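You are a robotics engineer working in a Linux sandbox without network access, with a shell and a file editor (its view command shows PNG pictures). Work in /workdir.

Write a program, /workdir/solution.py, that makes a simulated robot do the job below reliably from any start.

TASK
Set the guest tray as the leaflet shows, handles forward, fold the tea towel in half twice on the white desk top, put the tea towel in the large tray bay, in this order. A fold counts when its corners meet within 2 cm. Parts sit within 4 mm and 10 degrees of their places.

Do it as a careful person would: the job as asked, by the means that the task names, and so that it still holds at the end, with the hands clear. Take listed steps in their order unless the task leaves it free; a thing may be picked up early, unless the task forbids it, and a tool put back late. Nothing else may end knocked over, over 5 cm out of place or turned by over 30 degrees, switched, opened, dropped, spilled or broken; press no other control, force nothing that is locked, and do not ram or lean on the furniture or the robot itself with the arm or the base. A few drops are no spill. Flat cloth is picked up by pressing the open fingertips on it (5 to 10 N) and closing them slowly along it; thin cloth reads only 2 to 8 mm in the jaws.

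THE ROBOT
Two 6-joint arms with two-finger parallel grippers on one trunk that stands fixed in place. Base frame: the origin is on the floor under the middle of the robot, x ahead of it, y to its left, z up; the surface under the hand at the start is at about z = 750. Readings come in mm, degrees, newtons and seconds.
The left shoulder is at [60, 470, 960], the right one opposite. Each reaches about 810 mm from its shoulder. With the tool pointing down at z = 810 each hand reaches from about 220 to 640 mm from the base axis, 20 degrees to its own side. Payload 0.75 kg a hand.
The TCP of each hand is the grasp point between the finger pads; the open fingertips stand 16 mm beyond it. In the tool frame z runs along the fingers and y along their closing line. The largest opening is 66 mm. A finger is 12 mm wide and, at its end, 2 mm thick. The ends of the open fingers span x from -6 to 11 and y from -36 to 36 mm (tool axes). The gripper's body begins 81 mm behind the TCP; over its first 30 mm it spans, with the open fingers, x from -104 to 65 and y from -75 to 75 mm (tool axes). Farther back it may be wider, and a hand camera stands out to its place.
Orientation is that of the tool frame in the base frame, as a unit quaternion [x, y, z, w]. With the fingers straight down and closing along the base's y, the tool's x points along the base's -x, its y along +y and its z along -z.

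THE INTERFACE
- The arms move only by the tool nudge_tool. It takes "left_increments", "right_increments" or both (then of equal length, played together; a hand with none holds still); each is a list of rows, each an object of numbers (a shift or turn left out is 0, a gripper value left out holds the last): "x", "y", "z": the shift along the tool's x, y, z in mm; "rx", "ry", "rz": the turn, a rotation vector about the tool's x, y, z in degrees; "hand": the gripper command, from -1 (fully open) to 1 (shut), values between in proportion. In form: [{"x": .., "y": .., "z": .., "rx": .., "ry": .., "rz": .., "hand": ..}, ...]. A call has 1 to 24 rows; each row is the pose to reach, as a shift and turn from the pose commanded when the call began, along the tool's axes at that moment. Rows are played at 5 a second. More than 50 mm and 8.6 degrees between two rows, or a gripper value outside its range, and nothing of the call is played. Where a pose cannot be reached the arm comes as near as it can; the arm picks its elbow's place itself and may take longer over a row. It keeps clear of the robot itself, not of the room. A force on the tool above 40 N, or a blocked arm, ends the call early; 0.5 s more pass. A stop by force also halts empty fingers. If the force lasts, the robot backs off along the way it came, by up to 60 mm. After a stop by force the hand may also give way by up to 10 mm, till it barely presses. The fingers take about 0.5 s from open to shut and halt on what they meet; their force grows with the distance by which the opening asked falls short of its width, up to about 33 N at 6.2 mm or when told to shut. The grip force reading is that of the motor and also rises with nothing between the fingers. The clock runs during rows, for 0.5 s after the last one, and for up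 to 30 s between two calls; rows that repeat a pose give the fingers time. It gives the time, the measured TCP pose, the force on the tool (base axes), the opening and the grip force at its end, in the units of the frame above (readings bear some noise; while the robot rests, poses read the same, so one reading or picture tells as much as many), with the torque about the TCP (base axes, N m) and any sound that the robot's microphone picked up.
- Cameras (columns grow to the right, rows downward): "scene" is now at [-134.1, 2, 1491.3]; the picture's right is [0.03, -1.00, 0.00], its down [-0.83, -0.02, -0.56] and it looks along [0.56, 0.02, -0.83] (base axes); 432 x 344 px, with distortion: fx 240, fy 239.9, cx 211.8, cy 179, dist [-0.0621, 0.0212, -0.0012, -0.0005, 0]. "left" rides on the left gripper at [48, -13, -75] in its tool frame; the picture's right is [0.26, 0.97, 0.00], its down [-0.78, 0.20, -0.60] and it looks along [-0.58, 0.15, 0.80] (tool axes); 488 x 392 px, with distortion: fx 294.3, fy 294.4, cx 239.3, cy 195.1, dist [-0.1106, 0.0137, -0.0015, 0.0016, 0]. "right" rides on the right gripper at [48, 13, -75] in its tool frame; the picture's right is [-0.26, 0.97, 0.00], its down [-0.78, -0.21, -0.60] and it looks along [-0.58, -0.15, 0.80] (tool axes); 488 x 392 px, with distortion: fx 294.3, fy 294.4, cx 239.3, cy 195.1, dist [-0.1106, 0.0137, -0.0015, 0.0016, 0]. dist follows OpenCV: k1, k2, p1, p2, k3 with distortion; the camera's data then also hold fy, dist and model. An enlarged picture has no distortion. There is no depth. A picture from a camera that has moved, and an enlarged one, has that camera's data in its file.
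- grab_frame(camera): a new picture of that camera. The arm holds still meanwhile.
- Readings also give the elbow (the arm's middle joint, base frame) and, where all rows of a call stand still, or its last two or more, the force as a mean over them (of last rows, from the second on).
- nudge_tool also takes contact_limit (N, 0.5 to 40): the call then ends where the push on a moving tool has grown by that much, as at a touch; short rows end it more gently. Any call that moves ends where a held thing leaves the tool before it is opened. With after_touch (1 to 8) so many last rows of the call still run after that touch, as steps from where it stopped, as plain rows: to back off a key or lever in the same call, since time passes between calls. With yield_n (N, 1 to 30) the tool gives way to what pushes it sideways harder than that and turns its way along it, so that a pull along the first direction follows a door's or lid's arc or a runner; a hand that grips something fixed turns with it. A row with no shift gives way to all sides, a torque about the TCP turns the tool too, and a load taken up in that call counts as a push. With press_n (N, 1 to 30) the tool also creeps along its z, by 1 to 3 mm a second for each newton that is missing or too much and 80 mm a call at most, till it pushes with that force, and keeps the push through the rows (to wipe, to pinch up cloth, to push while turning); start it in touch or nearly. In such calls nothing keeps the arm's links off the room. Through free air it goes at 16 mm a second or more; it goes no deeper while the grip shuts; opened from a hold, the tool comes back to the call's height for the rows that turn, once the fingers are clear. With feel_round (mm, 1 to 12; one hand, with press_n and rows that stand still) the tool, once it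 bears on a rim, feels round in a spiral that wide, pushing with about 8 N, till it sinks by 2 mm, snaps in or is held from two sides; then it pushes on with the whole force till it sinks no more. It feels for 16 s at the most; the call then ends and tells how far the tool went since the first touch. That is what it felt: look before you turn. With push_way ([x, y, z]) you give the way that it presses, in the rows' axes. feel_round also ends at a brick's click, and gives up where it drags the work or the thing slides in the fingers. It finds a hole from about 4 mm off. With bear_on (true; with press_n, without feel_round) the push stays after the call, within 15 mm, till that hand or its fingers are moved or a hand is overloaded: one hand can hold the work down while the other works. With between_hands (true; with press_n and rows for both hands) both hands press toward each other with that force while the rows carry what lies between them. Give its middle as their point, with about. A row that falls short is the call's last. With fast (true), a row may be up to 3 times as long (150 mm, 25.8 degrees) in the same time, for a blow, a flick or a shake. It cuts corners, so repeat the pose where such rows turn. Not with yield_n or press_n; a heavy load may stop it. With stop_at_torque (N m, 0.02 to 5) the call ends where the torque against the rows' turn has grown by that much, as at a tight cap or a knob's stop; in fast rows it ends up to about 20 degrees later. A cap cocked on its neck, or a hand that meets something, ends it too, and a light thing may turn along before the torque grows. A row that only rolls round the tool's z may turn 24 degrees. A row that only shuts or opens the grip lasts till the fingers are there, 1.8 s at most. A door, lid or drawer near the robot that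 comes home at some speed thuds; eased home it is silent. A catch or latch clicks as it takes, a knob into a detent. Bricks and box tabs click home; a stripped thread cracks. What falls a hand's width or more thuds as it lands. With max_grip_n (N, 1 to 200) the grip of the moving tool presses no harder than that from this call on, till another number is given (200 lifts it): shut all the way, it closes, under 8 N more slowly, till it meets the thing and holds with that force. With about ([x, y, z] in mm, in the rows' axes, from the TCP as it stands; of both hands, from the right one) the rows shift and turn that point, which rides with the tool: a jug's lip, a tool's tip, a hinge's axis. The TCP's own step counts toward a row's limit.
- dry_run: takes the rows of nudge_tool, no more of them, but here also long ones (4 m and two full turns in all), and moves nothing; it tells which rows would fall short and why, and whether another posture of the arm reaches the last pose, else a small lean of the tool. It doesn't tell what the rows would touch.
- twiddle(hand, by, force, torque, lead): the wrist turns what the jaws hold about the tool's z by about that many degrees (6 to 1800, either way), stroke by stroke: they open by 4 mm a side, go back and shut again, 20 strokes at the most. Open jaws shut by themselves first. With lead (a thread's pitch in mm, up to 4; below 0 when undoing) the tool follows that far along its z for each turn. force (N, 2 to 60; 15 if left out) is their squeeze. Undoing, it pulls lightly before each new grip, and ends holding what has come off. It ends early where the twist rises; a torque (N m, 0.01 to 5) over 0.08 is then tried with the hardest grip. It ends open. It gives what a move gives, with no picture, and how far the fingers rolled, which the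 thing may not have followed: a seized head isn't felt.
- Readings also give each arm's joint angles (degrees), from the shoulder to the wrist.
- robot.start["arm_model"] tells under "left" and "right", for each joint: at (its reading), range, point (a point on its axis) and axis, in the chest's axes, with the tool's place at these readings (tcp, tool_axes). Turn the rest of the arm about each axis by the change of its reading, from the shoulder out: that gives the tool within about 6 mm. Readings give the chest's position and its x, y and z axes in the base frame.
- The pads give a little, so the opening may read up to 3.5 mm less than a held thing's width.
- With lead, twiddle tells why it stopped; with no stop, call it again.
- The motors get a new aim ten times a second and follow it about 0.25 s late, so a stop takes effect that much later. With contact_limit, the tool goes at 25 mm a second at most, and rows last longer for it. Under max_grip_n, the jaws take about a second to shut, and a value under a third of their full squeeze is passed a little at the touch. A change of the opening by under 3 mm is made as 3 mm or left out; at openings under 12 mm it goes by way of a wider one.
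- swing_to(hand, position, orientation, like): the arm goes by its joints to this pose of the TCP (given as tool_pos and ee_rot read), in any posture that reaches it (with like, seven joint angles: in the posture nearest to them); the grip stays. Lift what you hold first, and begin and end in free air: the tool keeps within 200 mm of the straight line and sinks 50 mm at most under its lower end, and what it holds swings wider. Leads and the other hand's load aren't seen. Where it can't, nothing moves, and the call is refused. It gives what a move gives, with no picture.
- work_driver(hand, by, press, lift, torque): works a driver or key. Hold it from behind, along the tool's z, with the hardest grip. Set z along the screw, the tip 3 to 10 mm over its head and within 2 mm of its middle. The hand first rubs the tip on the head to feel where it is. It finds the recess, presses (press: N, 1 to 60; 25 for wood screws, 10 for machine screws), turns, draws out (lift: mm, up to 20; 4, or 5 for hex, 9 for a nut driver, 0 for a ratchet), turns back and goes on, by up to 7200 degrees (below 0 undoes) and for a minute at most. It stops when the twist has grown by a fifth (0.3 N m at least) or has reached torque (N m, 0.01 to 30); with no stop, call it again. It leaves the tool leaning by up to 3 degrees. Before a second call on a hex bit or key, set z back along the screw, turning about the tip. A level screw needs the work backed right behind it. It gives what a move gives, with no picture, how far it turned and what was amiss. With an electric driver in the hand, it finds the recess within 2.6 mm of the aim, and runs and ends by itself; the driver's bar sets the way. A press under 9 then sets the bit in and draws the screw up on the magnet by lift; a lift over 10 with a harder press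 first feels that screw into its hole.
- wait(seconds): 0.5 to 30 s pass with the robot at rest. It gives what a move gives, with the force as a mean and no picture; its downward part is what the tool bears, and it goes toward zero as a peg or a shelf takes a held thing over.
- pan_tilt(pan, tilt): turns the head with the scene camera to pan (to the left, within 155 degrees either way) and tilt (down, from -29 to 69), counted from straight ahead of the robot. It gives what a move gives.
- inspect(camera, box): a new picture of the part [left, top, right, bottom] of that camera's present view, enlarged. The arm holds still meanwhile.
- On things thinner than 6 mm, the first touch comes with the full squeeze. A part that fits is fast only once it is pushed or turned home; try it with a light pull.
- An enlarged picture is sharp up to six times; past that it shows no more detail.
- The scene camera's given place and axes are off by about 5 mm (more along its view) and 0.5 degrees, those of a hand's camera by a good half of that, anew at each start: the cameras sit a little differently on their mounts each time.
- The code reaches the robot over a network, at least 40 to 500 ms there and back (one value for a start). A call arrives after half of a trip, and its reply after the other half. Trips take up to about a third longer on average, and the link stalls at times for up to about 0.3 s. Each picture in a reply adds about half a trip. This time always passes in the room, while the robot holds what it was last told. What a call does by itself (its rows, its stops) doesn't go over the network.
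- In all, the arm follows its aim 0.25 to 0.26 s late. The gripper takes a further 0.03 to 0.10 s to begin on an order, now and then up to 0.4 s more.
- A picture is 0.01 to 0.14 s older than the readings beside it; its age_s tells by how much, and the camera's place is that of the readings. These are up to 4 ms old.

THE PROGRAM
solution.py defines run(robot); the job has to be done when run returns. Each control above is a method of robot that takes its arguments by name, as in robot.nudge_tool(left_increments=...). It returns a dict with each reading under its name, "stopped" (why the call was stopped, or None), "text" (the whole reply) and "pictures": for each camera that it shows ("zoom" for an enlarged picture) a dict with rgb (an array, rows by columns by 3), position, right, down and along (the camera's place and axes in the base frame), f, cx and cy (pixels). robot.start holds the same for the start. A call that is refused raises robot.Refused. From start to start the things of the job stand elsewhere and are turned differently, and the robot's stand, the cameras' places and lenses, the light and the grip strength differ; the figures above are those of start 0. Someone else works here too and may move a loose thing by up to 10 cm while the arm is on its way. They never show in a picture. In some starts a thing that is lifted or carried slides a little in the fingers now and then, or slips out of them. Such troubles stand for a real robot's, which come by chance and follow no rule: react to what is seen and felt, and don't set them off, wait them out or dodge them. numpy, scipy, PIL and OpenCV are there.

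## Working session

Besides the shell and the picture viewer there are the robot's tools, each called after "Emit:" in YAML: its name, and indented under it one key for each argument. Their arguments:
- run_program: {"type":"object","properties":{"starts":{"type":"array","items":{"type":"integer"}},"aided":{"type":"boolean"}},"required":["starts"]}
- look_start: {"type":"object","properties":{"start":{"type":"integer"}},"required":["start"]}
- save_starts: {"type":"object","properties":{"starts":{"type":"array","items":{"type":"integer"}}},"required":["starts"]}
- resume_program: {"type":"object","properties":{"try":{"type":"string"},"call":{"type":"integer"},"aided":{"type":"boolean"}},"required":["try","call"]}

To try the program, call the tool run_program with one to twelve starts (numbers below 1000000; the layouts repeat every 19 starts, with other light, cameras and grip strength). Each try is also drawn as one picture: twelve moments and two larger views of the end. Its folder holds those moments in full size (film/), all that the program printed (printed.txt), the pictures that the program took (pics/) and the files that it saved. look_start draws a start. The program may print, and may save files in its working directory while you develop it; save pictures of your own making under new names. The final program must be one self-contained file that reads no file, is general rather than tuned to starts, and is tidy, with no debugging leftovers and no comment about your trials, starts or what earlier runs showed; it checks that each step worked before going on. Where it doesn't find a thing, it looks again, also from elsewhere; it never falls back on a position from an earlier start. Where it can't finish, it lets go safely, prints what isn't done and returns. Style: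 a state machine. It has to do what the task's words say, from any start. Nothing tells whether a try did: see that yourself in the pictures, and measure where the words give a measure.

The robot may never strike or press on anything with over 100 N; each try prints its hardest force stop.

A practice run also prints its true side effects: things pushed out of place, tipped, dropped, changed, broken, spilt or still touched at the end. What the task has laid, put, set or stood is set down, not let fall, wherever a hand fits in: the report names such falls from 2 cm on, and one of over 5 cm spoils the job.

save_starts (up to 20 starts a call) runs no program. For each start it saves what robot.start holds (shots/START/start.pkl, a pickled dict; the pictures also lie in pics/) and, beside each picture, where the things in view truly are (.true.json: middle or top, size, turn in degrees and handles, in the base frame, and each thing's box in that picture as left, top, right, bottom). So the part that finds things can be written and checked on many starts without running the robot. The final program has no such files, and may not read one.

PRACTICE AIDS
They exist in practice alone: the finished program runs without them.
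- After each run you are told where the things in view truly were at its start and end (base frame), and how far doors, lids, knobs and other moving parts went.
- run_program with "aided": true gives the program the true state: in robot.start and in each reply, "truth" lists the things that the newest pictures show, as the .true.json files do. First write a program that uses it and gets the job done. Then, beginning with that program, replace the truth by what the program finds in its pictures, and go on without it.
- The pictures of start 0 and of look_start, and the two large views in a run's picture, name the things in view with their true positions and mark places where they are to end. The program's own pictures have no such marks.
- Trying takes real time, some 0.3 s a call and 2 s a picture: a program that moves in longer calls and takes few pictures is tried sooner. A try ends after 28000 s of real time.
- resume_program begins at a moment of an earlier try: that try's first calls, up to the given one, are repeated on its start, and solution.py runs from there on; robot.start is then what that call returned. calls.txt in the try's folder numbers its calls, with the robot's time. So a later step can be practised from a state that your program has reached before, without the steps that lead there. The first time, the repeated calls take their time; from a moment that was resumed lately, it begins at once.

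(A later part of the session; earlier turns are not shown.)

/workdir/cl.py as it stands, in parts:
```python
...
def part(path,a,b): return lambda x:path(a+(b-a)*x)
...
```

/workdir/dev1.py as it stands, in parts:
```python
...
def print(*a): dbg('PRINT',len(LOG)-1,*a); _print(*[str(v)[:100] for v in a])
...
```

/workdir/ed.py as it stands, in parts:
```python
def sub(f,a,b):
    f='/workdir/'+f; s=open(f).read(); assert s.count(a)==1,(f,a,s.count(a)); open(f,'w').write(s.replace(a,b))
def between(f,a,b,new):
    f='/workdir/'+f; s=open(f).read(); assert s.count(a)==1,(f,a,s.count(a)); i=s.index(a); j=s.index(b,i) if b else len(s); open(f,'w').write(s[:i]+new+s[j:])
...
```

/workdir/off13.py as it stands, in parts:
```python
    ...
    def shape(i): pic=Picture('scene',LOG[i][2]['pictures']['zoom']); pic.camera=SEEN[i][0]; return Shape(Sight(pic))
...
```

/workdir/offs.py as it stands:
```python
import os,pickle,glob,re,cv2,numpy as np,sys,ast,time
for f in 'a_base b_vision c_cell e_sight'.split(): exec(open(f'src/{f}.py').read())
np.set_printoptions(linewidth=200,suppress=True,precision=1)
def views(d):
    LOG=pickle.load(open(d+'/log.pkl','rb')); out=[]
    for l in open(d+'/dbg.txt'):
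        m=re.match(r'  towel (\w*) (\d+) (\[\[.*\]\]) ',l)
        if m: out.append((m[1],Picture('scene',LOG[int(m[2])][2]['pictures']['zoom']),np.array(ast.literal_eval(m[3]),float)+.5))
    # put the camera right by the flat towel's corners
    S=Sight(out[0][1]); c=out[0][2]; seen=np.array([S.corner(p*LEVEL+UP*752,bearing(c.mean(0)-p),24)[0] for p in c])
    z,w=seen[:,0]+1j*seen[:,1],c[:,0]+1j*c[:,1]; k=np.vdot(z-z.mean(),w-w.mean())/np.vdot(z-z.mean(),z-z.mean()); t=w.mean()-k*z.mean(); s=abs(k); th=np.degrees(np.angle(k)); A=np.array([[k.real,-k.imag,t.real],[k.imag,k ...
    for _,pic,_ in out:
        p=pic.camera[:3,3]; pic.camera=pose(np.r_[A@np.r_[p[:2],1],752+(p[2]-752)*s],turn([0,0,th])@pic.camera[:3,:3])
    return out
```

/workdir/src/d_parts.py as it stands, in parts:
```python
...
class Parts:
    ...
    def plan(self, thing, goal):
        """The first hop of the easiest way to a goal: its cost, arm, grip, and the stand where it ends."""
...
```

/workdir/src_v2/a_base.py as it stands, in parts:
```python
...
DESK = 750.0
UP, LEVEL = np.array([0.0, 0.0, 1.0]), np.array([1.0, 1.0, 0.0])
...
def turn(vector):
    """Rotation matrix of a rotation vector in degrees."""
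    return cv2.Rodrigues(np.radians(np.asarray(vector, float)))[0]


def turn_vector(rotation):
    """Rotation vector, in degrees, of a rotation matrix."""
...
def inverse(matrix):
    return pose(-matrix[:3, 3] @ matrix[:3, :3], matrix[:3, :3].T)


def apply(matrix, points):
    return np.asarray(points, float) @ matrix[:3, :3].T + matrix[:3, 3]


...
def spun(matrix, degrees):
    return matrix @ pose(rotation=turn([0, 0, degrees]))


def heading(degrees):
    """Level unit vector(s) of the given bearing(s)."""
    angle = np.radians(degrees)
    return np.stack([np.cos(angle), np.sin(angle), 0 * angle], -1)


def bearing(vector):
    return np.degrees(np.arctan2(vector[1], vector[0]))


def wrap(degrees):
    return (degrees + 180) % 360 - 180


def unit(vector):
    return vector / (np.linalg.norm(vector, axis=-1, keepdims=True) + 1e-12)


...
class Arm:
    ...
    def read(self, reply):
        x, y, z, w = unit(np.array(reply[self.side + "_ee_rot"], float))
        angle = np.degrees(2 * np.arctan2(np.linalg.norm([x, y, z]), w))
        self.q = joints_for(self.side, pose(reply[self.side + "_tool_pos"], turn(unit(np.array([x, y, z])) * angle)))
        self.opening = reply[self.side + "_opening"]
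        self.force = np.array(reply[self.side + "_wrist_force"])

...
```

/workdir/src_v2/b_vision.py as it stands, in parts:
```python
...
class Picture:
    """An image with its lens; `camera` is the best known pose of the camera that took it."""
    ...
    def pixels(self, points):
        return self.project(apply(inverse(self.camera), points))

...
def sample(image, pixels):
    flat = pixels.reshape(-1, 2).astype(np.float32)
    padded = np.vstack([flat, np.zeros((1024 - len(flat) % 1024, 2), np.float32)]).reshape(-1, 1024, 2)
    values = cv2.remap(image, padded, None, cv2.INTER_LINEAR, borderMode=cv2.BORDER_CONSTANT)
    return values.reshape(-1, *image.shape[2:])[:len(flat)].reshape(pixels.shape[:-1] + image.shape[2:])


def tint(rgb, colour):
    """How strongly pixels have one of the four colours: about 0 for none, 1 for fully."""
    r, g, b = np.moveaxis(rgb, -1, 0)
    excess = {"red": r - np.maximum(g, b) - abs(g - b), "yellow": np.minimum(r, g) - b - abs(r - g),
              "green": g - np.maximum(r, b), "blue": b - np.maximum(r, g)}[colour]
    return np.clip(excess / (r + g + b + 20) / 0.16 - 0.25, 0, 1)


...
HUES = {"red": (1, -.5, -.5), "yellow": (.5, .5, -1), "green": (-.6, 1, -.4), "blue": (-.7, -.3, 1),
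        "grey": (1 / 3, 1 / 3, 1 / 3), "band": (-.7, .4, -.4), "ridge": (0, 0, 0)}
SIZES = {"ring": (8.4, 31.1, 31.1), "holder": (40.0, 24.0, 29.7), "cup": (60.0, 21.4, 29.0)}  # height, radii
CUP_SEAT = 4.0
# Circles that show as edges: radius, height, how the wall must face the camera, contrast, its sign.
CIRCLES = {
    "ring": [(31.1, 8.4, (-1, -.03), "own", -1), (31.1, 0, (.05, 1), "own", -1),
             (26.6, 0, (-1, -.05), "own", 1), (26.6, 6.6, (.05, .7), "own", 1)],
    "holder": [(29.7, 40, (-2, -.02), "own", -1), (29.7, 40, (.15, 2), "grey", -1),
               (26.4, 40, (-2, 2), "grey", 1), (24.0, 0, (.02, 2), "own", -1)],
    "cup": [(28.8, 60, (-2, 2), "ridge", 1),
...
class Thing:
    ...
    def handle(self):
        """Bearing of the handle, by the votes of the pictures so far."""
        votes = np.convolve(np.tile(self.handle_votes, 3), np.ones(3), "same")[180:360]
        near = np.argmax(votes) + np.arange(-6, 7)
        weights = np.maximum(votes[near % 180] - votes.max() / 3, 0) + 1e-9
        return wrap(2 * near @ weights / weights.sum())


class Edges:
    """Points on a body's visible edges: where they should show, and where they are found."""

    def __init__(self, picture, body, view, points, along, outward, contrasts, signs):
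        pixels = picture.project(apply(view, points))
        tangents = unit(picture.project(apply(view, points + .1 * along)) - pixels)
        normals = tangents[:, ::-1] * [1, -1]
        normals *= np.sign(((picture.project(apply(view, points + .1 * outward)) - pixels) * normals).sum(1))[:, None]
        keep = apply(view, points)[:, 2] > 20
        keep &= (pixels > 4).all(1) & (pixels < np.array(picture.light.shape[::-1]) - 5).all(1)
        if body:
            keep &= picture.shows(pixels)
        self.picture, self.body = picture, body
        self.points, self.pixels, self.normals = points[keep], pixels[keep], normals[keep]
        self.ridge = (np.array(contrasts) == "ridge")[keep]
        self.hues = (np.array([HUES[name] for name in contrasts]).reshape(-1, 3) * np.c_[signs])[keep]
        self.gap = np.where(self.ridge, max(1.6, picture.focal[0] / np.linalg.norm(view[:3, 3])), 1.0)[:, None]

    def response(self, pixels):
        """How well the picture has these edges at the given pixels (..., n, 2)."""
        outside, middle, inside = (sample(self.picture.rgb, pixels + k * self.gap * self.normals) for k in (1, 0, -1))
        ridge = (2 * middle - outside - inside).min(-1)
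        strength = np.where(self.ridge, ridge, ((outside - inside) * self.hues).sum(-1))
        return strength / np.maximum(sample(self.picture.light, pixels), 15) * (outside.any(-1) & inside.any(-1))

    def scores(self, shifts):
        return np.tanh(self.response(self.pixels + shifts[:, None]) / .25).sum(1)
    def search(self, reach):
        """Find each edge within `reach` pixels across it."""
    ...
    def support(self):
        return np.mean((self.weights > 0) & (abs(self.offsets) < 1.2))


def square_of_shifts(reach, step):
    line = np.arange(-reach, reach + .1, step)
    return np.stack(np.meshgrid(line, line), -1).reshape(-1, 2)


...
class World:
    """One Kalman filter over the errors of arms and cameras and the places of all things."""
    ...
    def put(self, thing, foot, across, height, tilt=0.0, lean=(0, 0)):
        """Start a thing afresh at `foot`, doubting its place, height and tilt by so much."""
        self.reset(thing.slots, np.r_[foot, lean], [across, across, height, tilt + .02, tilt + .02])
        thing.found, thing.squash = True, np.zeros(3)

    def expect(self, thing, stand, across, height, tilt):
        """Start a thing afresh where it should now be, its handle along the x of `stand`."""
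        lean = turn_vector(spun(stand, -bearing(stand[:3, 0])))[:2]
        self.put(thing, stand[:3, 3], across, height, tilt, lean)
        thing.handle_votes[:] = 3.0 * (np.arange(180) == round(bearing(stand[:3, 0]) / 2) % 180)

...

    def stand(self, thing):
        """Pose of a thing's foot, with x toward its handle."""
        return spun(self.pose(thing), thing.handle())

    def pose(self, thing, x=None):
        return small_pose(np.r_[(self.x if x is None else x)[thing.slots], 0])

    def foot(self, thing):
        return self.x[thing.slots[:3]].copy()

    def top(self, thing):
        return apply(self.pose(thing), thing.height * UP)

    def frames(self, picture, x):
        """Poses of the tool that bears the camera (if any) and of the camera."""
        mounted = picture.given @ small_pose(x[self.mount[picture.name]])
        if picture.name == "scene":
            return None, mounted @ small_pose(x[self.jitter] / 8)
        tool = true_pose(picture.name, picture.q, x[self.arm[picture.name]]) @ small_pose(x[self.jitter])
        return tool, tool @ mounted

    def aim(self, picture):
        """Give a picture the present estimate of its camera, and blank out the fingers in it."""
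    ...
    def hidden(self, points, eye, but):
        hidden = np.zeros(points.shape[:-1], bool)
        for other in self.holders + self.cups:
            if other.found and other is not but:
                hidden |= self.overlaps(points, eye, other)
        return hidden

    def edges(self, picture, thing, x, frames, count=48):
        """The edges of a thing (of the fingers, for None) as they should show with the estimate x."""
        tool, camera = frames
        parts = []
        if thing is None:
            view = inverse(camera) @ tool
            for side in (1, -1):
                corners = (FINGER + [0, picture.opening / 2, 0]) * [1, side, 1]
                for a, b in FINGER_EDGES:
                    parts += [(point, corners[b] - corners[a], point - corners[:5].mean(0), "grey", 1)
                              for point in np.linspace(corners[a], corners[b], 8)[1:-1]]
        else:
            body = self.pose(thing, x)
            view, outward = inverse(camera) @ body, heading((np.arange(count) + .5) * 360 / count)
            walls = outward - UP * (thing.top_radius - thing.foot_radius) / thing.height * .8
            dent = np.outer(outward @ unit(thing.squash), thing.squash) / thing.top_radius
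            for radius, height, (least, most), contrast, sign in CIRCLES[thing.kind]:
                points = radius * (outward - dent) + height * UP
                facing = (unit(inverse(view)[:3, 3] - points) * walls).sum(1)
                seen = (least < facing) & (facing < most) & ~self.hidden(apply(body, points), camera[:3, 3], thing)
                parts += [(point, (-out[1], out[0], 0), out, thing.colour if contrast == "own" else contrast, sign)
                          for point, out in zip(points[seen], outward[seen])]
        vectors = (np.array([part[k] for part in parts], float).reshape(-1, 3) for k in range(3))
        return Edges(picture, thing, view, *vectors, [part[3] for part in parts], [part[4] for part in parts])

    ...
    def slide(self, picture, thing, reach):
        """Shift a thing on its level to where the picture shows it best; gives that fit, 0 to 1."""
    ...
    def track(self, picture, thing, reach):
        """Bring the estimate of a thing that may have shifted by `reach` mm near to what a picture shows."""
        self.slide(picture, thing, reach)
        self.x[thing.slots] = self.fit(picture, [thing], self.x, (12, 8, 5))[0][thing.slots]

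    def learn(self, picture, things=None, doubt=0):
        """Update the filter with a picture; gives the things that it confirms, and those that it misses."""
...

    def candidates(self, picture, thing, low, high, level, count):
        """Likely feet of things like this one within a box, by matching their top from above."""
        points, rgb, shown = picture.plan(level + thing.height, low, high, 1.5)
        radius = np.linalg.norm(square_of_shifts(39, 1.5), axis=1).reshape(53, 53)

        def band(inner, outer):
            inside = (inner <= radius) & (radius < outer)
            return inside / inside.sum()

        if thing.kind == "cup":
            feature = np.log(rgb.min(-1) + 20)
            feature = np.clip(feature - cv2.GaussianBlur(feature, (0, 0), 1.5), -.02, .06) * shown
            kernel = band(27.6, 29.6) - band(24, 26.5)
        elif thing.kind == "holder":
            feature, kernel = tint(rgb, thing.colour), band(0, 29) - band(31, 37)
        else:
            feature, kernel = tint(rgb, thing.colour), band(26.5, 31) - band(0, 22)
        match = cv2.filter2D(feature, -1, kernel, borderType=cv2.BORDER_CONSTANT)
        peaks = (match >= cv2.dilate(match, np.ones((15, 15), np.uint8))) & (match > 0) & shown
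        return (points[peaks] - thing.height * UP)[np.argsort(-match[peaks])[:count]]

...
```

```bash
cd /workdir && cat > sv11.py <<'EOF'
exec(open('offs.py').read())
ims=[]
for d in sys.argv[1:]:
    LOG=pickle.load(open(d+'/log.pkl','rb')); shots=pickle.load(open(d+'/shots.pkl','rb'))[0]; row=[]
    for s in shots:
        p=LOG[s[0]][2]['pictures']; rgb=list(p.values())[0]['rgb']; h=200; im=cv2.resize(rgb,(250,h),interpolation=cv2.INTER_AREA)[:,:,::-1].copy(); cv2.putText(im,f'{s[0]} {rgb.shape[:2]}',(3,12),0,.4,(0,0,255),1); row.append(im)
    row+=[row[0]*0]*(10-len(row)); ims+=[np.hstack(row[:5]),np.hstack(row[5:])]
    for t in LOG[shots[0][0]][2].get('truth',[]):
        if 'cup' in t['name'] and t.get('tilt',0)>20: print(d[-3:],t)
cv2.imwrite('v/a.png',np.vstack(ims))
EOF
python3 sv11.py runs/045_start589 runs/045_start590 runs/045_start592 runs/045_start595
```

```text
589 {'name': 'small white cup', 'centre': [356.0, 244.0, 776.0], 'size': [57.0, 57.0, 60.0], 'yaw': 121.0, 'tilt': 83, 'foot_top_z': [739.0, 813.0]}
589 {'name': 'small white cup', 'centre': [349.0, 84.0, 779.0], 'size': [57.0, 57.0, 60.0], 'yaw': 166.0, 'tilt': 83, 'foot_top_z': [737.0, 822.0]}
589 {'name': 'blue cup holder', 'centre': [278.0, -37.0, 780.0], 'size': [59.0, 80.0, 40.0], 'yaw': -118.0, 'tilt': 84, 'foot_top_z': [741.0, 818.0]}
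590 {'name': 'small white cup', 'centre': [490.0, 21.0, 783.0], 'size': [57.0, 57.0, 60.0], 'yaw': -33.0, 'tilt': 75, 'foot_top_z': [738.0, 828.0]}
590 {'name': 'blue cup holder', 'centre': [311.0, -54.0, 776.0], 'size': [59.0, 80.0, 40.0], 'yaw': -112.0, 'tilt': 84, 'foot_top_z': [728.0, 824.0]}
592 {'name': 'yellow cup holder', 'centre': [422.0, -49.0, 787.0], 'size': [59.0, 80.0, 40.0], 'yaw': 60.0, 'tilt': 84, 'foot_top_z': [740.0, 834.0]}
592 {'name': 'small white cup', 'centre': [299.0, 91.0, 779.0], 'size': [57.0, 57.0, 60.0], 'yaw': 104.0, 'tilt': 83, 'foot_top_z': [737.0, 822.0]}
592 {'name': 'blue cup holder', 'centre': [425.0, 212.0, 771.0], 'size': [59.0, 80.0, 40.0], 'yaw': 45.0, 'tilt': 84, 'foot_top_z': [723.0, 819.0]}
592 {'name': 'small white cup', 'centre': [388.0, -87.0, 779.0], 'size': [57.0, 57.0, 60.0], 'yaw': -153.0, 'tilt': 83, 'foot_top_z': [743.0, 816.0]}
595 {'name': 'small white cup', 'centre': [263.0, -79.0, 779.0], 'size': [57.0, 57.0, 60.0], 'yaw': -5.0, 'tilt': 83, 'foot_top_z': [737.0, 822.0]}
595 {'name': 'green cup holder', 'centre': [318.0, 205.0, 785.0], 'size': [59.0, 80.0, 40.0], 'yaw': 82.0, 'tilt': 84, 'foot_top_z': [734.0, 837.0]}
595 {'name': 'small white cup', 'centre': [438.0, -59.0, 785.0], 'size': [57.0, 57.0, 60.0], 'yaw': 9.0, 'tilt': 68, 'foot_top_z': [748.0, 823.0]}
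```

View /workdir/v/a.png

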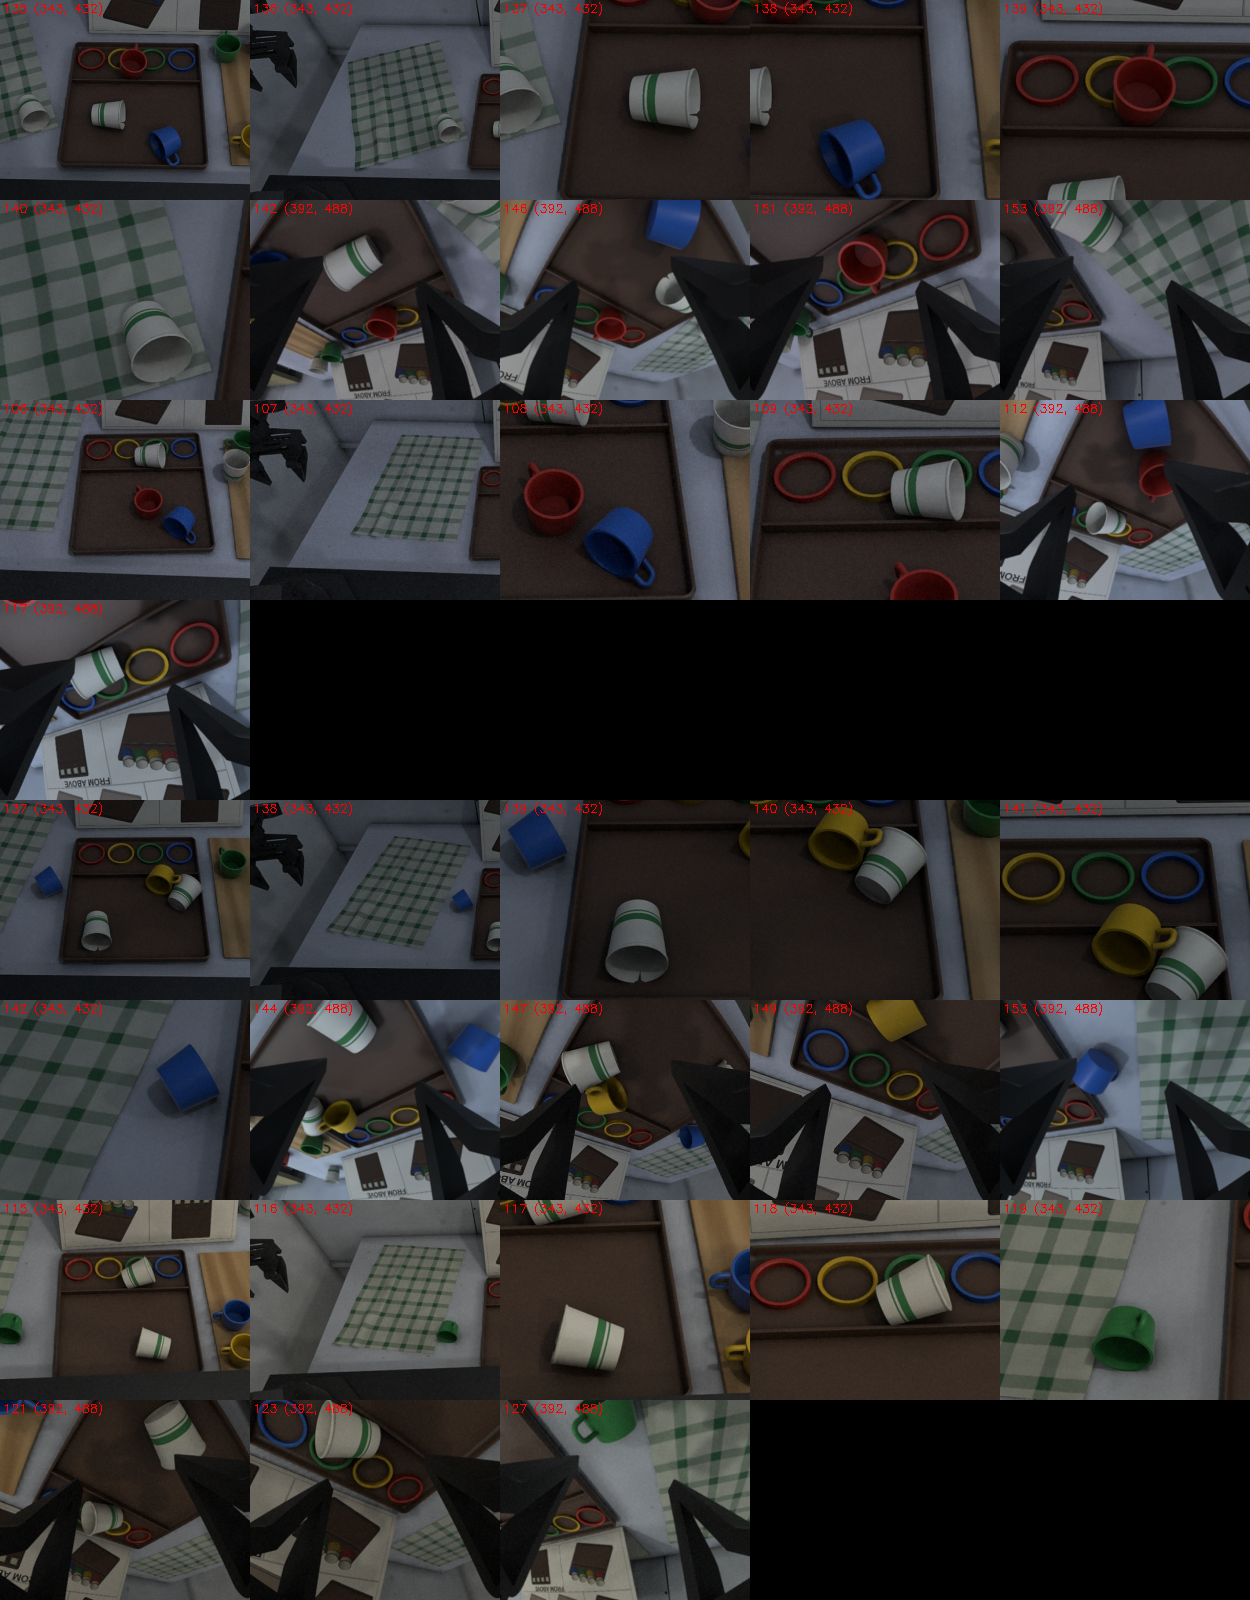

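```bash
cd /workdir && cat ed.py && cp -r src src_v3 && python3 - <<'EOF'
exec(open('ed.py').read())
sub(B,'''"grey": (1 / 3, 1 / 3, 1 / 3), "band"''','''"white": (0, .4, .6), "grey": (1 / 3, 1 / 3, 1 / 3), "band"''')
sub(B,'''CUP_SEAT = 4.0
''','''CUP_SEAT = 4.0
TOPPLED = 83.0  # tilt of a holder or cup that lies on its side
''')
sub(B,'''        weights = np.maximum(votes[near % 180] - votes.max() / 3, 0) + 1e-9
        return wrap(2 * near @ weights / weights.sum())
''','''        weights = np.maximum(votes[near % 180] - votes.max() / 3, 0) + 1e-9
        return wrap(2 * near @ weights / weights.sum())

    def circles(self, eye, count):
        """Its round edges as seen from a point of its own frame: point, tangent, outside, contrast, sign."""
        outward = heading((np.arange(count) + .5) * 360 / count)
        walls = outward - UP * (self.top_radius - self.foot_radius) / self.height * .8
        dent = np.outer(outward @ unit(self.squash), self.squash) / self.top_radius
        for radius, height, (least, most), contrast, sign in CIRCLES[self.kind]:
            if contrast == "band" or unit(eye - height * UP)[2] > .2:
                points = radius * (outward - dent) + height * UP
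                facing = (unit(eye - points) * walls).sum(1)
                seen = (least < facing) & (facing < most)
                yield from ((point, (-out[1], out[0], 0), out, contrast, sign * np.sign(eye[2] - height))
                            for point, out in zip(points[seen], outward[seen]))

    def profile(self, eye, count):
        """Like `circles`, for the whole of its outline against the background."""
        outward = heading(np.arange(count) * 360 / count)
        feet, rims, tangents = self.foot_radius * outward, self.top_radius * outward + self.height * UP, np.cross(UP, outward)
        facing = ((eye - feet) * np.cross(tangents, rims - feet)).sum(1) > 0
        for k, out in enumerate(outward):
            if facing[k] == (eye[2] > 0):
                yield feet[k], tangents[k], out, "own", -1
            if facing[k] != (eye[2] > self.height):
                yield rims[k], tangents[k], out, "own", -1
            if facing[k] != facing[k - 1]:
                yield from ((point, rims[k] - feet[k], out, "own", -1)
                            for point in np.linspace(feet[k], rims[k], count // 4)[1:-1])
''')
between(B,'''            body = self.pose(thing, x)
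            view, outward''','''        vectors = (np.array''','''            body = self.pose(thing, x)
            view, eye = inverse(camera) @ body, apply(inverse(body), camera[:3, 3])
            parts = list(thing.circles(eye, count))
            if self.lies(thing):
                parts = [part for part in parts if part[3] != "own"] + list(thing.profile(eye, count))
            points = np.array([part[0] for part in parts]).reshape(-1, 3)
            parts = [part for part, hidden in zip(parts, self.hidden(apply(body, points), camera[:3, 3], thing)) if not hidden]
''')
sub(B,'''[part[3] for part in parts], [part[4] for part in parts])''','''[part[3] for part in parts], [part[4] for part in parts])''')
sub(B,'''np.array([HUES[name] for name in contrasts]).reshape(-1, 3) * np.c_[signs])[keep]''','''np.array([HUES[body.colour if name == "own" else name] for name in contrasts]).reshape(-1, 3)
                     * np.c_[signs])[keep]''')
between(B,'''    def stand(self, thing):''','''    def pose(self, thing, x=None):''','''    def lies(self, thing):
        return np.linalg.norm(self.x[thing.slots[3:]]) > TOPPLED / 2

    def stand(self, thing):
        """Pose of a thing's foot, with x toward its handle; toward its underside if it lies."""
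        return spun(self.pose(thing), bearing(self.top(thing) - self.foot(thing)) if self.lies(thing) else thing.handle())

''')
sub(B,'''        lean = turn_vector(spun(stand, -bearing(stand[:3, 0])))[:2]
        self.put(thing, stand[:3, 3], across, height, tilt, lean)
''','''        lean = np.degrees(np.arccos(min(stand[2, 2], 1))) * heading(bearing(stand[:3, 2]) + 90)
        self.put(thing, stand[:3, 3], across, height, tilt, lean[:2])
''')
EOF
grep -n "def edges" -A24 src/b_vision.py
```

```text
def sub(f,a,b):
    f='/workdir/'+f; s=open(f).read(); assert s.count(a)==1,(f,a,s.count(a)); open(f,'w').write(s.replace(a,b))
def between(f,a,b,new):
    f='/workdir/'+f; s=open(f).read(); assert s.count(a)==1,(f,a,s.count(a)); i=s.index(a); j=s.index(b,i) if b else len(s); open(f,'w').write(s[:i]+new+s[j:])
A,B,C,D,E,F,G='src/a_base.py src/b_vision.py src/c_cell.py src/d_parts.py src/e_sight.py src/f_cloth.py src/g_job.py'.split()
295:    def edges(self, picture, thing, x, frames, count=48):
296-        """The edges of a thing (of the fingers, for None) as they should show with the estimate x."""
297-        tool, camera = frames
298-        parts = []
299-        if thing is None:
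300-            view = inverse(camera) @ tool
301-            for side in (1, -1):
302-                corners = (FINGER + [0, picture.opening / 2, 0]) * [1, side, 1]
303-                for a, b in FINGER_EDGES:
304-                    parts += [(point, corners[b] - corners[a], point - corners[:5].mean(0), "grey", 1)
305-                              for point in np.linspace(corners[a], corners[b], 8)[1:-1]]
306-        else:
307-            body = self.pose(thing, x)
308-            view, eye = inverse(camera) @ body, apply(inverse(body), camera[:3, 3])
309-            parts = list(thing.circles(eye, count))
310-            if self.lies(thing):
311-                parts = [part for part in parts if part[3] != "own"] + list(thing.profile(eye, count))
312-            points = np.array([part[0] for part in parts]).reshape(-1, 3)
313-            parts = [part for part, hidden in zip(parts, self.hidden(apply(body, points), camera[:3, 3], thing)) if not hidden]
314-        vectors = (np.array([part[k] for part in parts], float).reshape(-1, 3) for k in range(3))
315-        return Edges(picture, thing, view, *vectors, [part[3] for part in parts], [part[4] for part in parts])
316-
317-    def misfit(self, picture, edges, x):
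318-        tool, camera = self.frames(picture, x)
319-        view = inverse(camera)
```

```bash
cd /workdir && python3 - <<'EOF'
exec(open('ed.py').read())
between(B,'''    def candidates(self, picture''',None,'''    def candidates(self, picture, thing, low, high, level, toppled):
        """Likely places within a box, seen from above: of the top of such a thing, or of its coloured side if toppled."""
        points, rgb, shown = picture.plan(level + (40 if toppled else thing.height), low, high, 1.5)
        radius = np.linalg.norm(square_of_shifts(39, 1.5), axis=1).reshape(53, 53)

        def band(inner, outer):
            inside = (inner <= radius) & (radius < outer)
            return inside / inside.sum()

        if toppled:
            feature, kernel = tint(rgb, "green" if thing.kind == "cup" else thing.colour), band(0, 15) + band(0, 26)
        elif thing.kind == "cup":
            feature = np.log(rgb.min(-1) + 20)
            feature = np.clip(feature - cv2.GaussianBlur(feature, (0, 0), 1.5), -.02, .06) * shown
            kernel = band(27.6, 29.6) - band(24, 26.5)
        elif thing.kind == "holder":
            feature, kernel = tint(rgb, thing.colour), band(0, 29) - band(31, 37)
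        else:
            feature, kernel = tint(rgb, thing.colour), band(26.5, 31) - band(0, 22)
        match = cv2.filter2D(feature, -1, kernel, borderType=cv2.BORDER_CONSTANT)
        peaks = (match >= cv2.dilate(match, np.ones((15, 15), np.uint8))) & (match > 0) & shown
        others = [self.foot(other) for other in self.things
                  if other.found and other is not thing and (other.kind == "ring") == (thing.kind == "ring")]
        return points[peaks][np.argsort(-match[peaks])[:10 if thing.kind == "cup" else 3]]

    def guesses(self, picture, thing, low, high, level, tilt):
        """Feet and leans at which a thing with this tilt may be, within a box of a picture."""
        toppled = tilt == TOPPLED
        others = [other for other in self.things
                  if other.found and other is not thing and (other.kind == "ring") == (thing.kind == "ring")]
        for place in self.candidates(picture, thing, low, high, level, toppled):
            if not any(9 * (other.kind != thing.kind) <= np.linalg.norm((place - self.foot(other))[:2]) < 45 for other in others):
                for lean in tilt * heading(np.arange(0, 360, 15 if toppled else 45 if tilt else 360)):
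                    axis = turn(lean)[:, 2]
                    yield place - (21 * axis + (37 - thing.foot_radius) * UP if toppled else thing.height * axis), lean[:2]

    def rate(self, picture, thing, low, high, level, tilt):
        rated = [(0.0, None)]
        for foot, lean in list(self.guesses(picture, thing, low, high, level, tilt)):
            self.put(thing, foot, 8, 3, 0, lean)
            rated.append((self.slide(picture, thing, min(6 + tilt, 20)), self.x[thing.slots]))
        return max(rated, key=lambda pair: pair[0])
''')
EOF
cat > off20.py <<'EOF'
exec(open('offs.py').read())
ims=[]
def draw(W,pic,th):
    im=cv2.resize(np.clip(pic.rgb*110/pic.rgb.mean(),0,255).astype(np.uint8)[:,:,::-1],None,fx=2,fy=2); e=W.edges(pic,th,W.x,W.frames(pic,W.x))
    for p in e.pixels: cv2.circle(im,tuple((p*2+.5).astype(int)),1,(255,0,255),-1)
    c=pic.pixels((W.foot(th)+W.top(th))/2)*2; return cv2.getRectSubPix(im,(200,200),tuple(map(float,c)))
for d in sys.argv[1:]:
    LOG=pickle.load(open(d+'/log.pkl','rb')); shots,x,cov,fl,leaf=pickle.load(open(d+'/shots.pkl','rb')); W=World()
    i,cam,low,high=shots[0]; T=LOG[i][2]['truth']; pic=Picture('scene',LOG[i][2]['pictures']['zoom'])
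    def fresh():
        W.x=x.copy(); W.covariance=cov.copy()
        for t,(f,v) in zip(W.things,fl): t.found,t.handle_votes=f,v.copy()
    fresh(); W.aim(pic); lost=[t for t in W.things if not t.found]; took=[]
    for th in lost:
        out=[]
        for tilt in (0,10,TOPPLED):
            t0=time.time(); s,p=W.rate(pic,th,low,high,DESK+3,tilt); out.append((s,p,time.time()-t0))
        print(d[-3:],th,*['%.2f (%.1fs)'%(s,t) for s,p,t in out],end=' ')
        s,p,_=max(out,key=lambda o:o[0])
        if p is None: print(); th.found=False; continue
        W.put(th,p[:3],20,3,6,p[3:]); a=draw(W,pic,th); r=W.learn(pic,[th]+W.rings); mid=(W.foot(th)+W.top(th))/2
        e=W.edges(pic,th,W.x,W.frames(pic,W.x)); e.search(2)
        tr=min((t for t in T if t['name']==('small white cup' if th.kind=='cup' else th.colour+' cup holder')),key=lambda t:np.linalg.norm(t['centre']-mid),default=None)
        print('seen',th in r[0],'support %.2f'%e.support(),'mid-true',tr and mid-tr['centre'],'tilt %.0f'%np.linalg.norm(W.x[th.slots[3:]]),tr and tr['tilt'])
        ims.append(np.vstack([a,draw(W,pic,th)]))
n=7; ims+=[ims[0]*0]*(-len(ims)%n)
cv2.imwrite('v/a.png',np.vstack([np.hstack(ims[k:k+n]) for k in range(0,len(ims),n)]))
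EOF
OMP_NUM_THREADS=1 python3 off20.py runs/045_start589 runs/045_start590 runs/045_start592 runs/045_start595
```

```text
589 red holder 0.55 (0.0s) 0.82 (0.3s) 0.78 (1.1s) seen True support 1.00 mid-true [-8.  -0.9 -7.1] tilt 15 15
589 blue holder 0.23 (0.0s) 0.27 (0.3s) 0.71 (1.2s) seen True support 0.51 mid-true [3.7 5.  0.9] tilt 79 84
589 white cup 0.07 (0.0s) 0.10 (0.4s) 0.86 (3.9s) seen True support 0.97 mid-true [-1.6 -1.  -1.3] tilt 83 83
589 white cup 0.07 (0.0s) 0.12 (0.4s) 0.33 (3.2s) seen True support 0.59 mid-true [164.1 -89.6   3.1] tilt 75 83
590 red holder 0.92 (0.0s) 0.68 (0.3s) 0.75 (1.2s) seen True support 0.99 mid-true [ 0.2 -2.3 -2.1] tilt 1 0
590 blue holder 0.28 (0.0s) 0.28 (0.2s) 0.67 (1.2s) seen True support 0.51 mid-true [ 9.8 13.1  3.8] tilt 82 84
590 white cup 0.22 (0.0s) 0.20 (0.5s) 0.35 (3.1s) seen False support 0.51 mid-true [47.  -4.3 -4.5] tilt 83 75
592 yellow holder 0.79 (0.0s) 0.51 (0.2s) 0.69 (0.9s) seen True support 0.70 mid-true [ 76.1 102.  -13.9] tilt 1 84
592 blue holder 0.18 (0.0s) 0.24 (0.2s) 0.67 (0.8s) seen True support 0.91 mid-true [-0.7 -3.3  8. ] tilt 82 84
592 white cup 0.07 (0.0s) 0.15 (0.6s) 0.81 (3.5s) seen True support 0.95 mid-true [6.2 2.3 1.6] tilt 82 83
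592 white cup 0.07 (0.0s) 0.15 (0.4s) 0.63 (3.0s) seen True support 0.96 mid-true [ 8.7  2.6 -0.9] tilt 83 83
595 green holder 0.18 (0.0s) 0.20 (0.2s) 0.32 (0.9s) seen True support 0.51 mid-true [ 141.4 -268.1   -6.5] tilt 88 84
595 white cup 0.05 (0.0s) 0.18 (0.6s) 0.94 (2.9s) seen True support 1.00 mid-true [ 9.3 -2.  -1.8] tilt 84 83
595 white cup 0.04 (0.0s) 0.18 (0.6s) 0.15 (2.7s) seen True support 0.72 mid-true [ 5.7 62.1 -2.6] tilt 4 68
```

View /workdir/v/a.png

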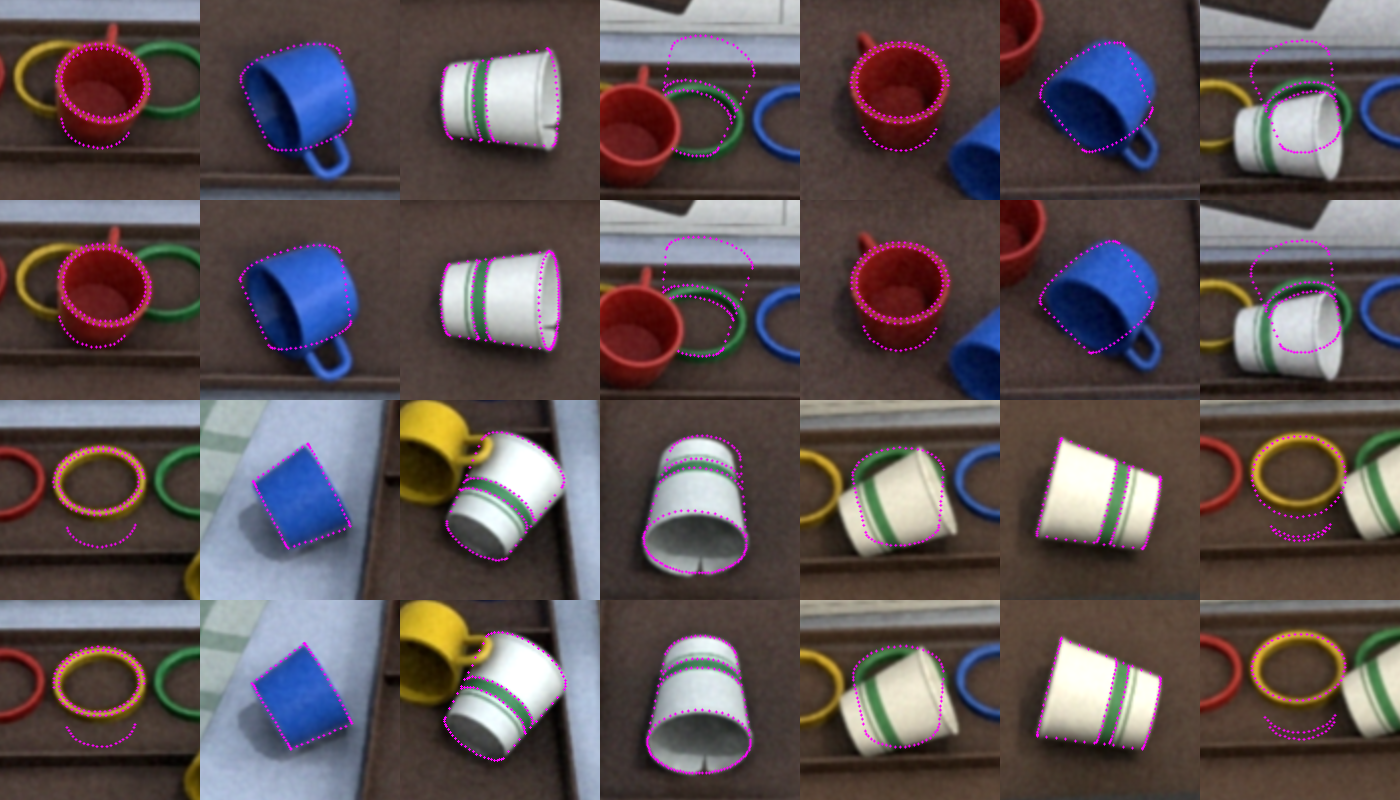

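```bash
cd /workdir && python3 - <<'EOF'
exec(open('ed.py').read())
between(B,'''    def circles(self, eye, count):''','''class Edges:''','''    def circles(self, eye, count):
        """Its round edges as they show from a point of its own frame: point, tangent, outside, contrast, sign."""
        outward = heading((np.arange(count) + .5) * 360 / count)
        walls = outward - UP * (self.top_radius - self.foot_radius) / self.height * .8
        dent = np.outer(outward @ unit(self.squash), self.squash) / self.top_radius
        for radius, height, (least, most), contrast, sign in CIRCLES[self.kind]:
            points = radius * (outward - dent) + height * UP
            facing = (unit(eye - points) * walls).sum(1)
            seen = (least < facing) & (facing < most)
            yield from ((point, (-out[1], out[0], 0), out, contrast, sign * np.sign(eye[2] - height))
                        for point, out in zip(points[seen], outward[seen]))

    def profile(self, eye, count):
        """Like `circles`, for any side: its whole outline, and a cup's band."""
        outward = heading(np.arange(count) * 360 / count)
        feet, rims = self.foot_radius * outward, self.top_radius * outward + self.height * UP
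        tangents = np.cross(UP, outward)
        facing = ((eye - feet) * np.cross(tangents, rims - feet)).sum(1) > 0
        for k, out in enumerate(outward):
            if facing[k] == (eye[2] > 0):
                yield feet[k], tangents[k], out, "own", -1
            if facing[k] != (eye[2] > self.height):
                yield rims[k], tangents[k], out, "own", -1
            if facing[k] != facing[k - 1]:
                yield from ((point, rims[k] - feet[k], out, "own", -1)
                            for point in np.linspace(feet[k], rims[k], count // 4)[1:-1])
        yield from (edge for edge in self.circles(eye, count) if edge[3] == "band")


''')
between(B,'''            parts = list(thing.circles(eye, count))''','''            points = np.array([part[0]''','''            parts = list((thing.profile if self.lies(thing) else thing.circles)(eye, count))
''')
between(B,'''    def candidates(self, picture''',None,'''    def candidates(self, picture, thing, low, high, level, toppled):
        """Likely places within a box, seen from above: of the top of such a thing or, if toppled, of its colour."""
        points, rgb, shown = picture.plan(level + (40 if toppled else thing.height), low, high, 1.5)
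        radius = np.linalg.norm(square_of_shifts(39, 1.5), axis=1).reshape(53, 53)

        def band(inner, outer):
            inside = (inner <= radius) & (radius < outer)
            return inside / inside.sum()

        if thing.kind == "cup" and toppled:
            feature, kernel = tint(rgb, "green") * cv2.GaussianBlur(rgb.min(-1), (0, 0), 5) ** 2, band(0, 15)
        elif thing.kind == "cup":
            feature = np.log(rgb.min(-1) + 20)
            feature = np.clip(feature - cv2.GaussianBlur(feature, (0, 0), 1.5), -.02, .06) * shown
            kernel = band(27.6, 29.6) - band(24, 26.5)
        elif thing.kind == "holder":
            feature, kernel = tint(rgb, thing.colour), band(0, 29) - band(31, 37)
        else:
            feature, kernel = tint(rgb, thing.colour), band(26.5, 31) - band(0, 22)
        match = cv2.filter2D(feature, -1, kernel, borderType=cv2.BORDER_CONSTANT)
        peaks = (match >= cv2.dilate(match, np.ones((15, 15), np.uint8))) & (match > 0) & shown
        others = [other for other in self.things
                  if other.found and other is not thing and (other.kind == "ring") == (thing.kind == "ring")]
        return [place for place in points[peaks][np.argsort(-match[peaks])[:10 if thing.kind == "cup" else 3]]
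                if not any(9 * (other.kind != thing.kind) <= np.linalg.norm((place - self.foot(other))[:2]) < 45
                           for other in others)]

    def has_wall(self, picture, thing):
        """Whether a holder's wall shows its colour toward the camera, as that of a bare ring would not."""
        body = self.pose(thing)
        toward = bearing(apply(inverse(body), picture.camera[:3, 3])) + np.arange(-40, 41, 10)
        wall = apply(body, (thing.foot_radius + 2) * heading(toward) + 14 * UP)
        return thing.kind != "holder" or tint(sample(picture.rgb, picture.pixels(wall)), thing.colour).mean() > 0.25

    def rate(self, picture, thing, low, high, level, tilt):
        """How well a thing with about this tilt fits anywhere in a box of a picture, and its place there."""
        toppled, rated = tilt == TOPPLED, [(0.0, None)]
        for place in self.candidates(picture, thing, low, high, level, toppled):
            for lean in tilt * heading(np.arange(0, 360, 15 if toppled else 45 if tilt else 360)):
                axis = turn(lean)[:, 2]
                self.put(thing, place - (21 * axis + 13 * UP if toppled else thing.height * axis), 8, 3, 8, lean[:2])
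                score = self.slide(picture, thing, min(6 + tilt, 20))
                if toppled and score > max(0.3, rated[0][0] - 0.3):
                    self.track(picture, thing, 1)
                    score = self.slide(picture, thing, 1) - 0.25
                rated = [max(rated[0], (score * self.has_wall(picture, thing), self.x[thing.slots]), key=lambda pair: pair[0])]
        return rated[0]
''')
EOF
sed -i 's/W.put(th,p\[:3\],20,3,6,p\[3:\])/W.put(th,p[:3],20,3,4,p[3:])/' off20.py
OMP_NUM_THREADS=1 python3 off20.py runs/045_start589 runs/045_start590 runs/045_start592 runs/045_start595
```

```text
589 red holder 0.55 (0.0s) 0.82 (0.3s) 0.60 (1.9s) seen True support 1.00 mid-true [-8.  -0.9 -7.1] tilt 15 15
589 blue holder 0.23 (0.0s) 0.27 (0.3s) 0.71 (1.6s) seen True support 0.97 mid-true [ 7.3  2.8 -0.8] tilt 84 84
589 white cup 0.07 (0.0s) 0.10 (0.7s) 0.72 (4.0s) seen True support 0.98 mid-true [-3.2 -1.5  1.2] tilt 83 83
589 white cup 0.12 (0.0s) 0.12 (0.5s) 0.30 (2.3s) seen True support 0.55 mid-true [165.  -87.8   1.4] tilt 83 83
590 red holder 0.92 (0.0s) 0.68 (0.3s) 0.59 (2.1s) seen True support 0.99 mid-true [ 0.2 -2.3 -2.1] tilt 1 0
590 blue holder 0.28 (0.0s) 0.28 (0.3s) 0.67 (2.2s) seen True support 0.97 mid-true [14.2  9.6  4.5] tilt 84 84
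590 white cup 0.22 (0.0s) 0.20 (0.6s) 0.69 (3.8s) seen True support 0.98 mid-true [5.2 3.5 3.7] tilt 74 75
592 yellow holder 0.24 (0.0s) 0.28 (0.2s) 0.65 (1.8s) seen True support 0.91 mid-true [13.9 11.  -8.6] tilt 85 84
592 blue holder 0.18 (0.0s) 0.21 (0.2s) 0.49 (1.1s) seen True support 0.94 mid-true [ 1.3 -2.5  5.2] tilt 82 84
592 white cup 0.05 (0.0s) 0.15 (0.5s) 0.69 (3.6s) seen True support 0.97 mid-true [6.8 2.3 1.9] tilt 83 83
592 white cup 0.05 (0.0s) 0.15 (0.5s) 0.60 (2.0s) seen True support 0.95 mid-true [4.7 2.5 3.7] tilt 82 83
595 green holder 0.00 (0.0s) 0.00 (0.3s) 0.30 (0.9s) seen True support 0.41 mid-true [ 145.5 -266.1   -5.4] tilt 84 84
595 white cup 0.05 (0.0s) 0.20 (0.6s) 0.70 (0.7s) seen True support 0.99 mid-true [ 9.1 -1.9 -1.5] tilt 84 83
595 white cup 0.04 (0.0s) 0.19 (0.6s) 0.50 (0.4s) seen True support 1.00 mid-true [ 8.3 -0.6  1.9] tilt 67 68
```

```bash
cd /workdir && python3 - <<'EOF'
exec(open('ed.py').read())
between(B,'''    def rate(self, picture''',None,'''    def rate(self, picture, thing, low, high, level, tilt):
        """How well a thing with about this tilt fits at best within a box of a picture, and its place there."""
        toppled, best = tilt == TOPPLED, (0.0, None)
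        for place in self.candidates(picture, thing, low, high, level, toppled):
            for lean in tilt * heading(np.arange(0, 360, 15 if toppled else 45 if tilt else 360)):
                axis = turn(lean)[:, 2]
                self.put(thing, place - (21 * axis + 13 * UP if toppled else thing.height * axis), 8, 3, 8, lean[:2])
                score = self.slide(picture, thing, min(6 + tilt, 20))
                if toppled and score > 0.35:
                    self.track(picture, thing, 1)
                    score = self.slide(picture, thing, 1)
                if score > best[0] and self.has_wall(picture, thing):
                    best = score, self.x[thing.slots]
        return best

    def spot(self, picture, thing, low, high, level, height_doubt):
        """Look for a thing within a box of a picture; says whether it is there."""
        self.aim(picture)
        best, thing.handle_votes[:] = (0.3, None), 0
        for tilt, handicap in STANCES[:1 if thing.kind == "ring" else None]:
            if best[0] < 0.6:
                score, place = self.rate(picture, thing, low, high, level, tilt)
                best = max(best, (score - handicap, place), key=lambda pair: pair[0])
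        place, thing.found = best[1], False
        if place is not None:
            self.put(thing, place[:3], 20, height_doubt, 4 * place[3:].any(), place[3:])
        return thing.found
''')
sub(B,'''TOPPLED = 83.0  # tilt of a holder or cup that lies on its side
''','''TOPPLED = 83.0  # tilt of a holder or cup that lies on its side
STANCES = ((0, 0), (10, 0.1), (TOPPLED, 0.3))  # tilts to look for, and how much better they must fit
''')
EOF
cat replay.py | head -40; cat smoke.py | head -30
```

```text
import pickle,os,sys,numpy as np,cv2
class Stop(BaseException): pass
class Refused(Exception): pass
def replay(d,upto,src=None):
    """Runs the run's own program on its logged replies; gives its globals and the Cell."""
    d=os.path.abspath(d); LOG=pickle.load(open(d+'/log.pkl','rb')); code=open(src or d+'/solution.py').read(); here=os.getcwd()
    t='/tmp/rp/'+os.path.basename(d); os.makedirs(t,exist_ok=True); os.chdir(t); G={}; exec(compile(code,'sol','exec'),G)
    class R:
        start=LOG[0][2]; i=0
        def __getattr__(s,n):
            def f(**k):
                if s.i>=upto or s.i+1>=len(LOG) or LOG[s.i+1][0]!=n: raise Stop
                s.i+=1; return LOG[s.i][2]
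            return f
    R.Refused=Refused; cells=[]; init=G['Cell'].__init__
    def hook(s,*a): init(s,*a); cells.append(s)
    G['Cell'].__init__=hook; r=R()
    try: G['main'](G['Rec'](r))
    except Stop: pass
    os.chdir(here); G['FULL']=LOG; G['AT']=r.i; return G,cells[0]
import sys,replay as R
d=sys.argv[1]; G,C=R.replay(d,int(sys.argv[2]) if len(sys.argv)>2 else 10000,'/workdir/solution.py'); print('replayed to',G['AT'],'of',len(G['FULL']))
```

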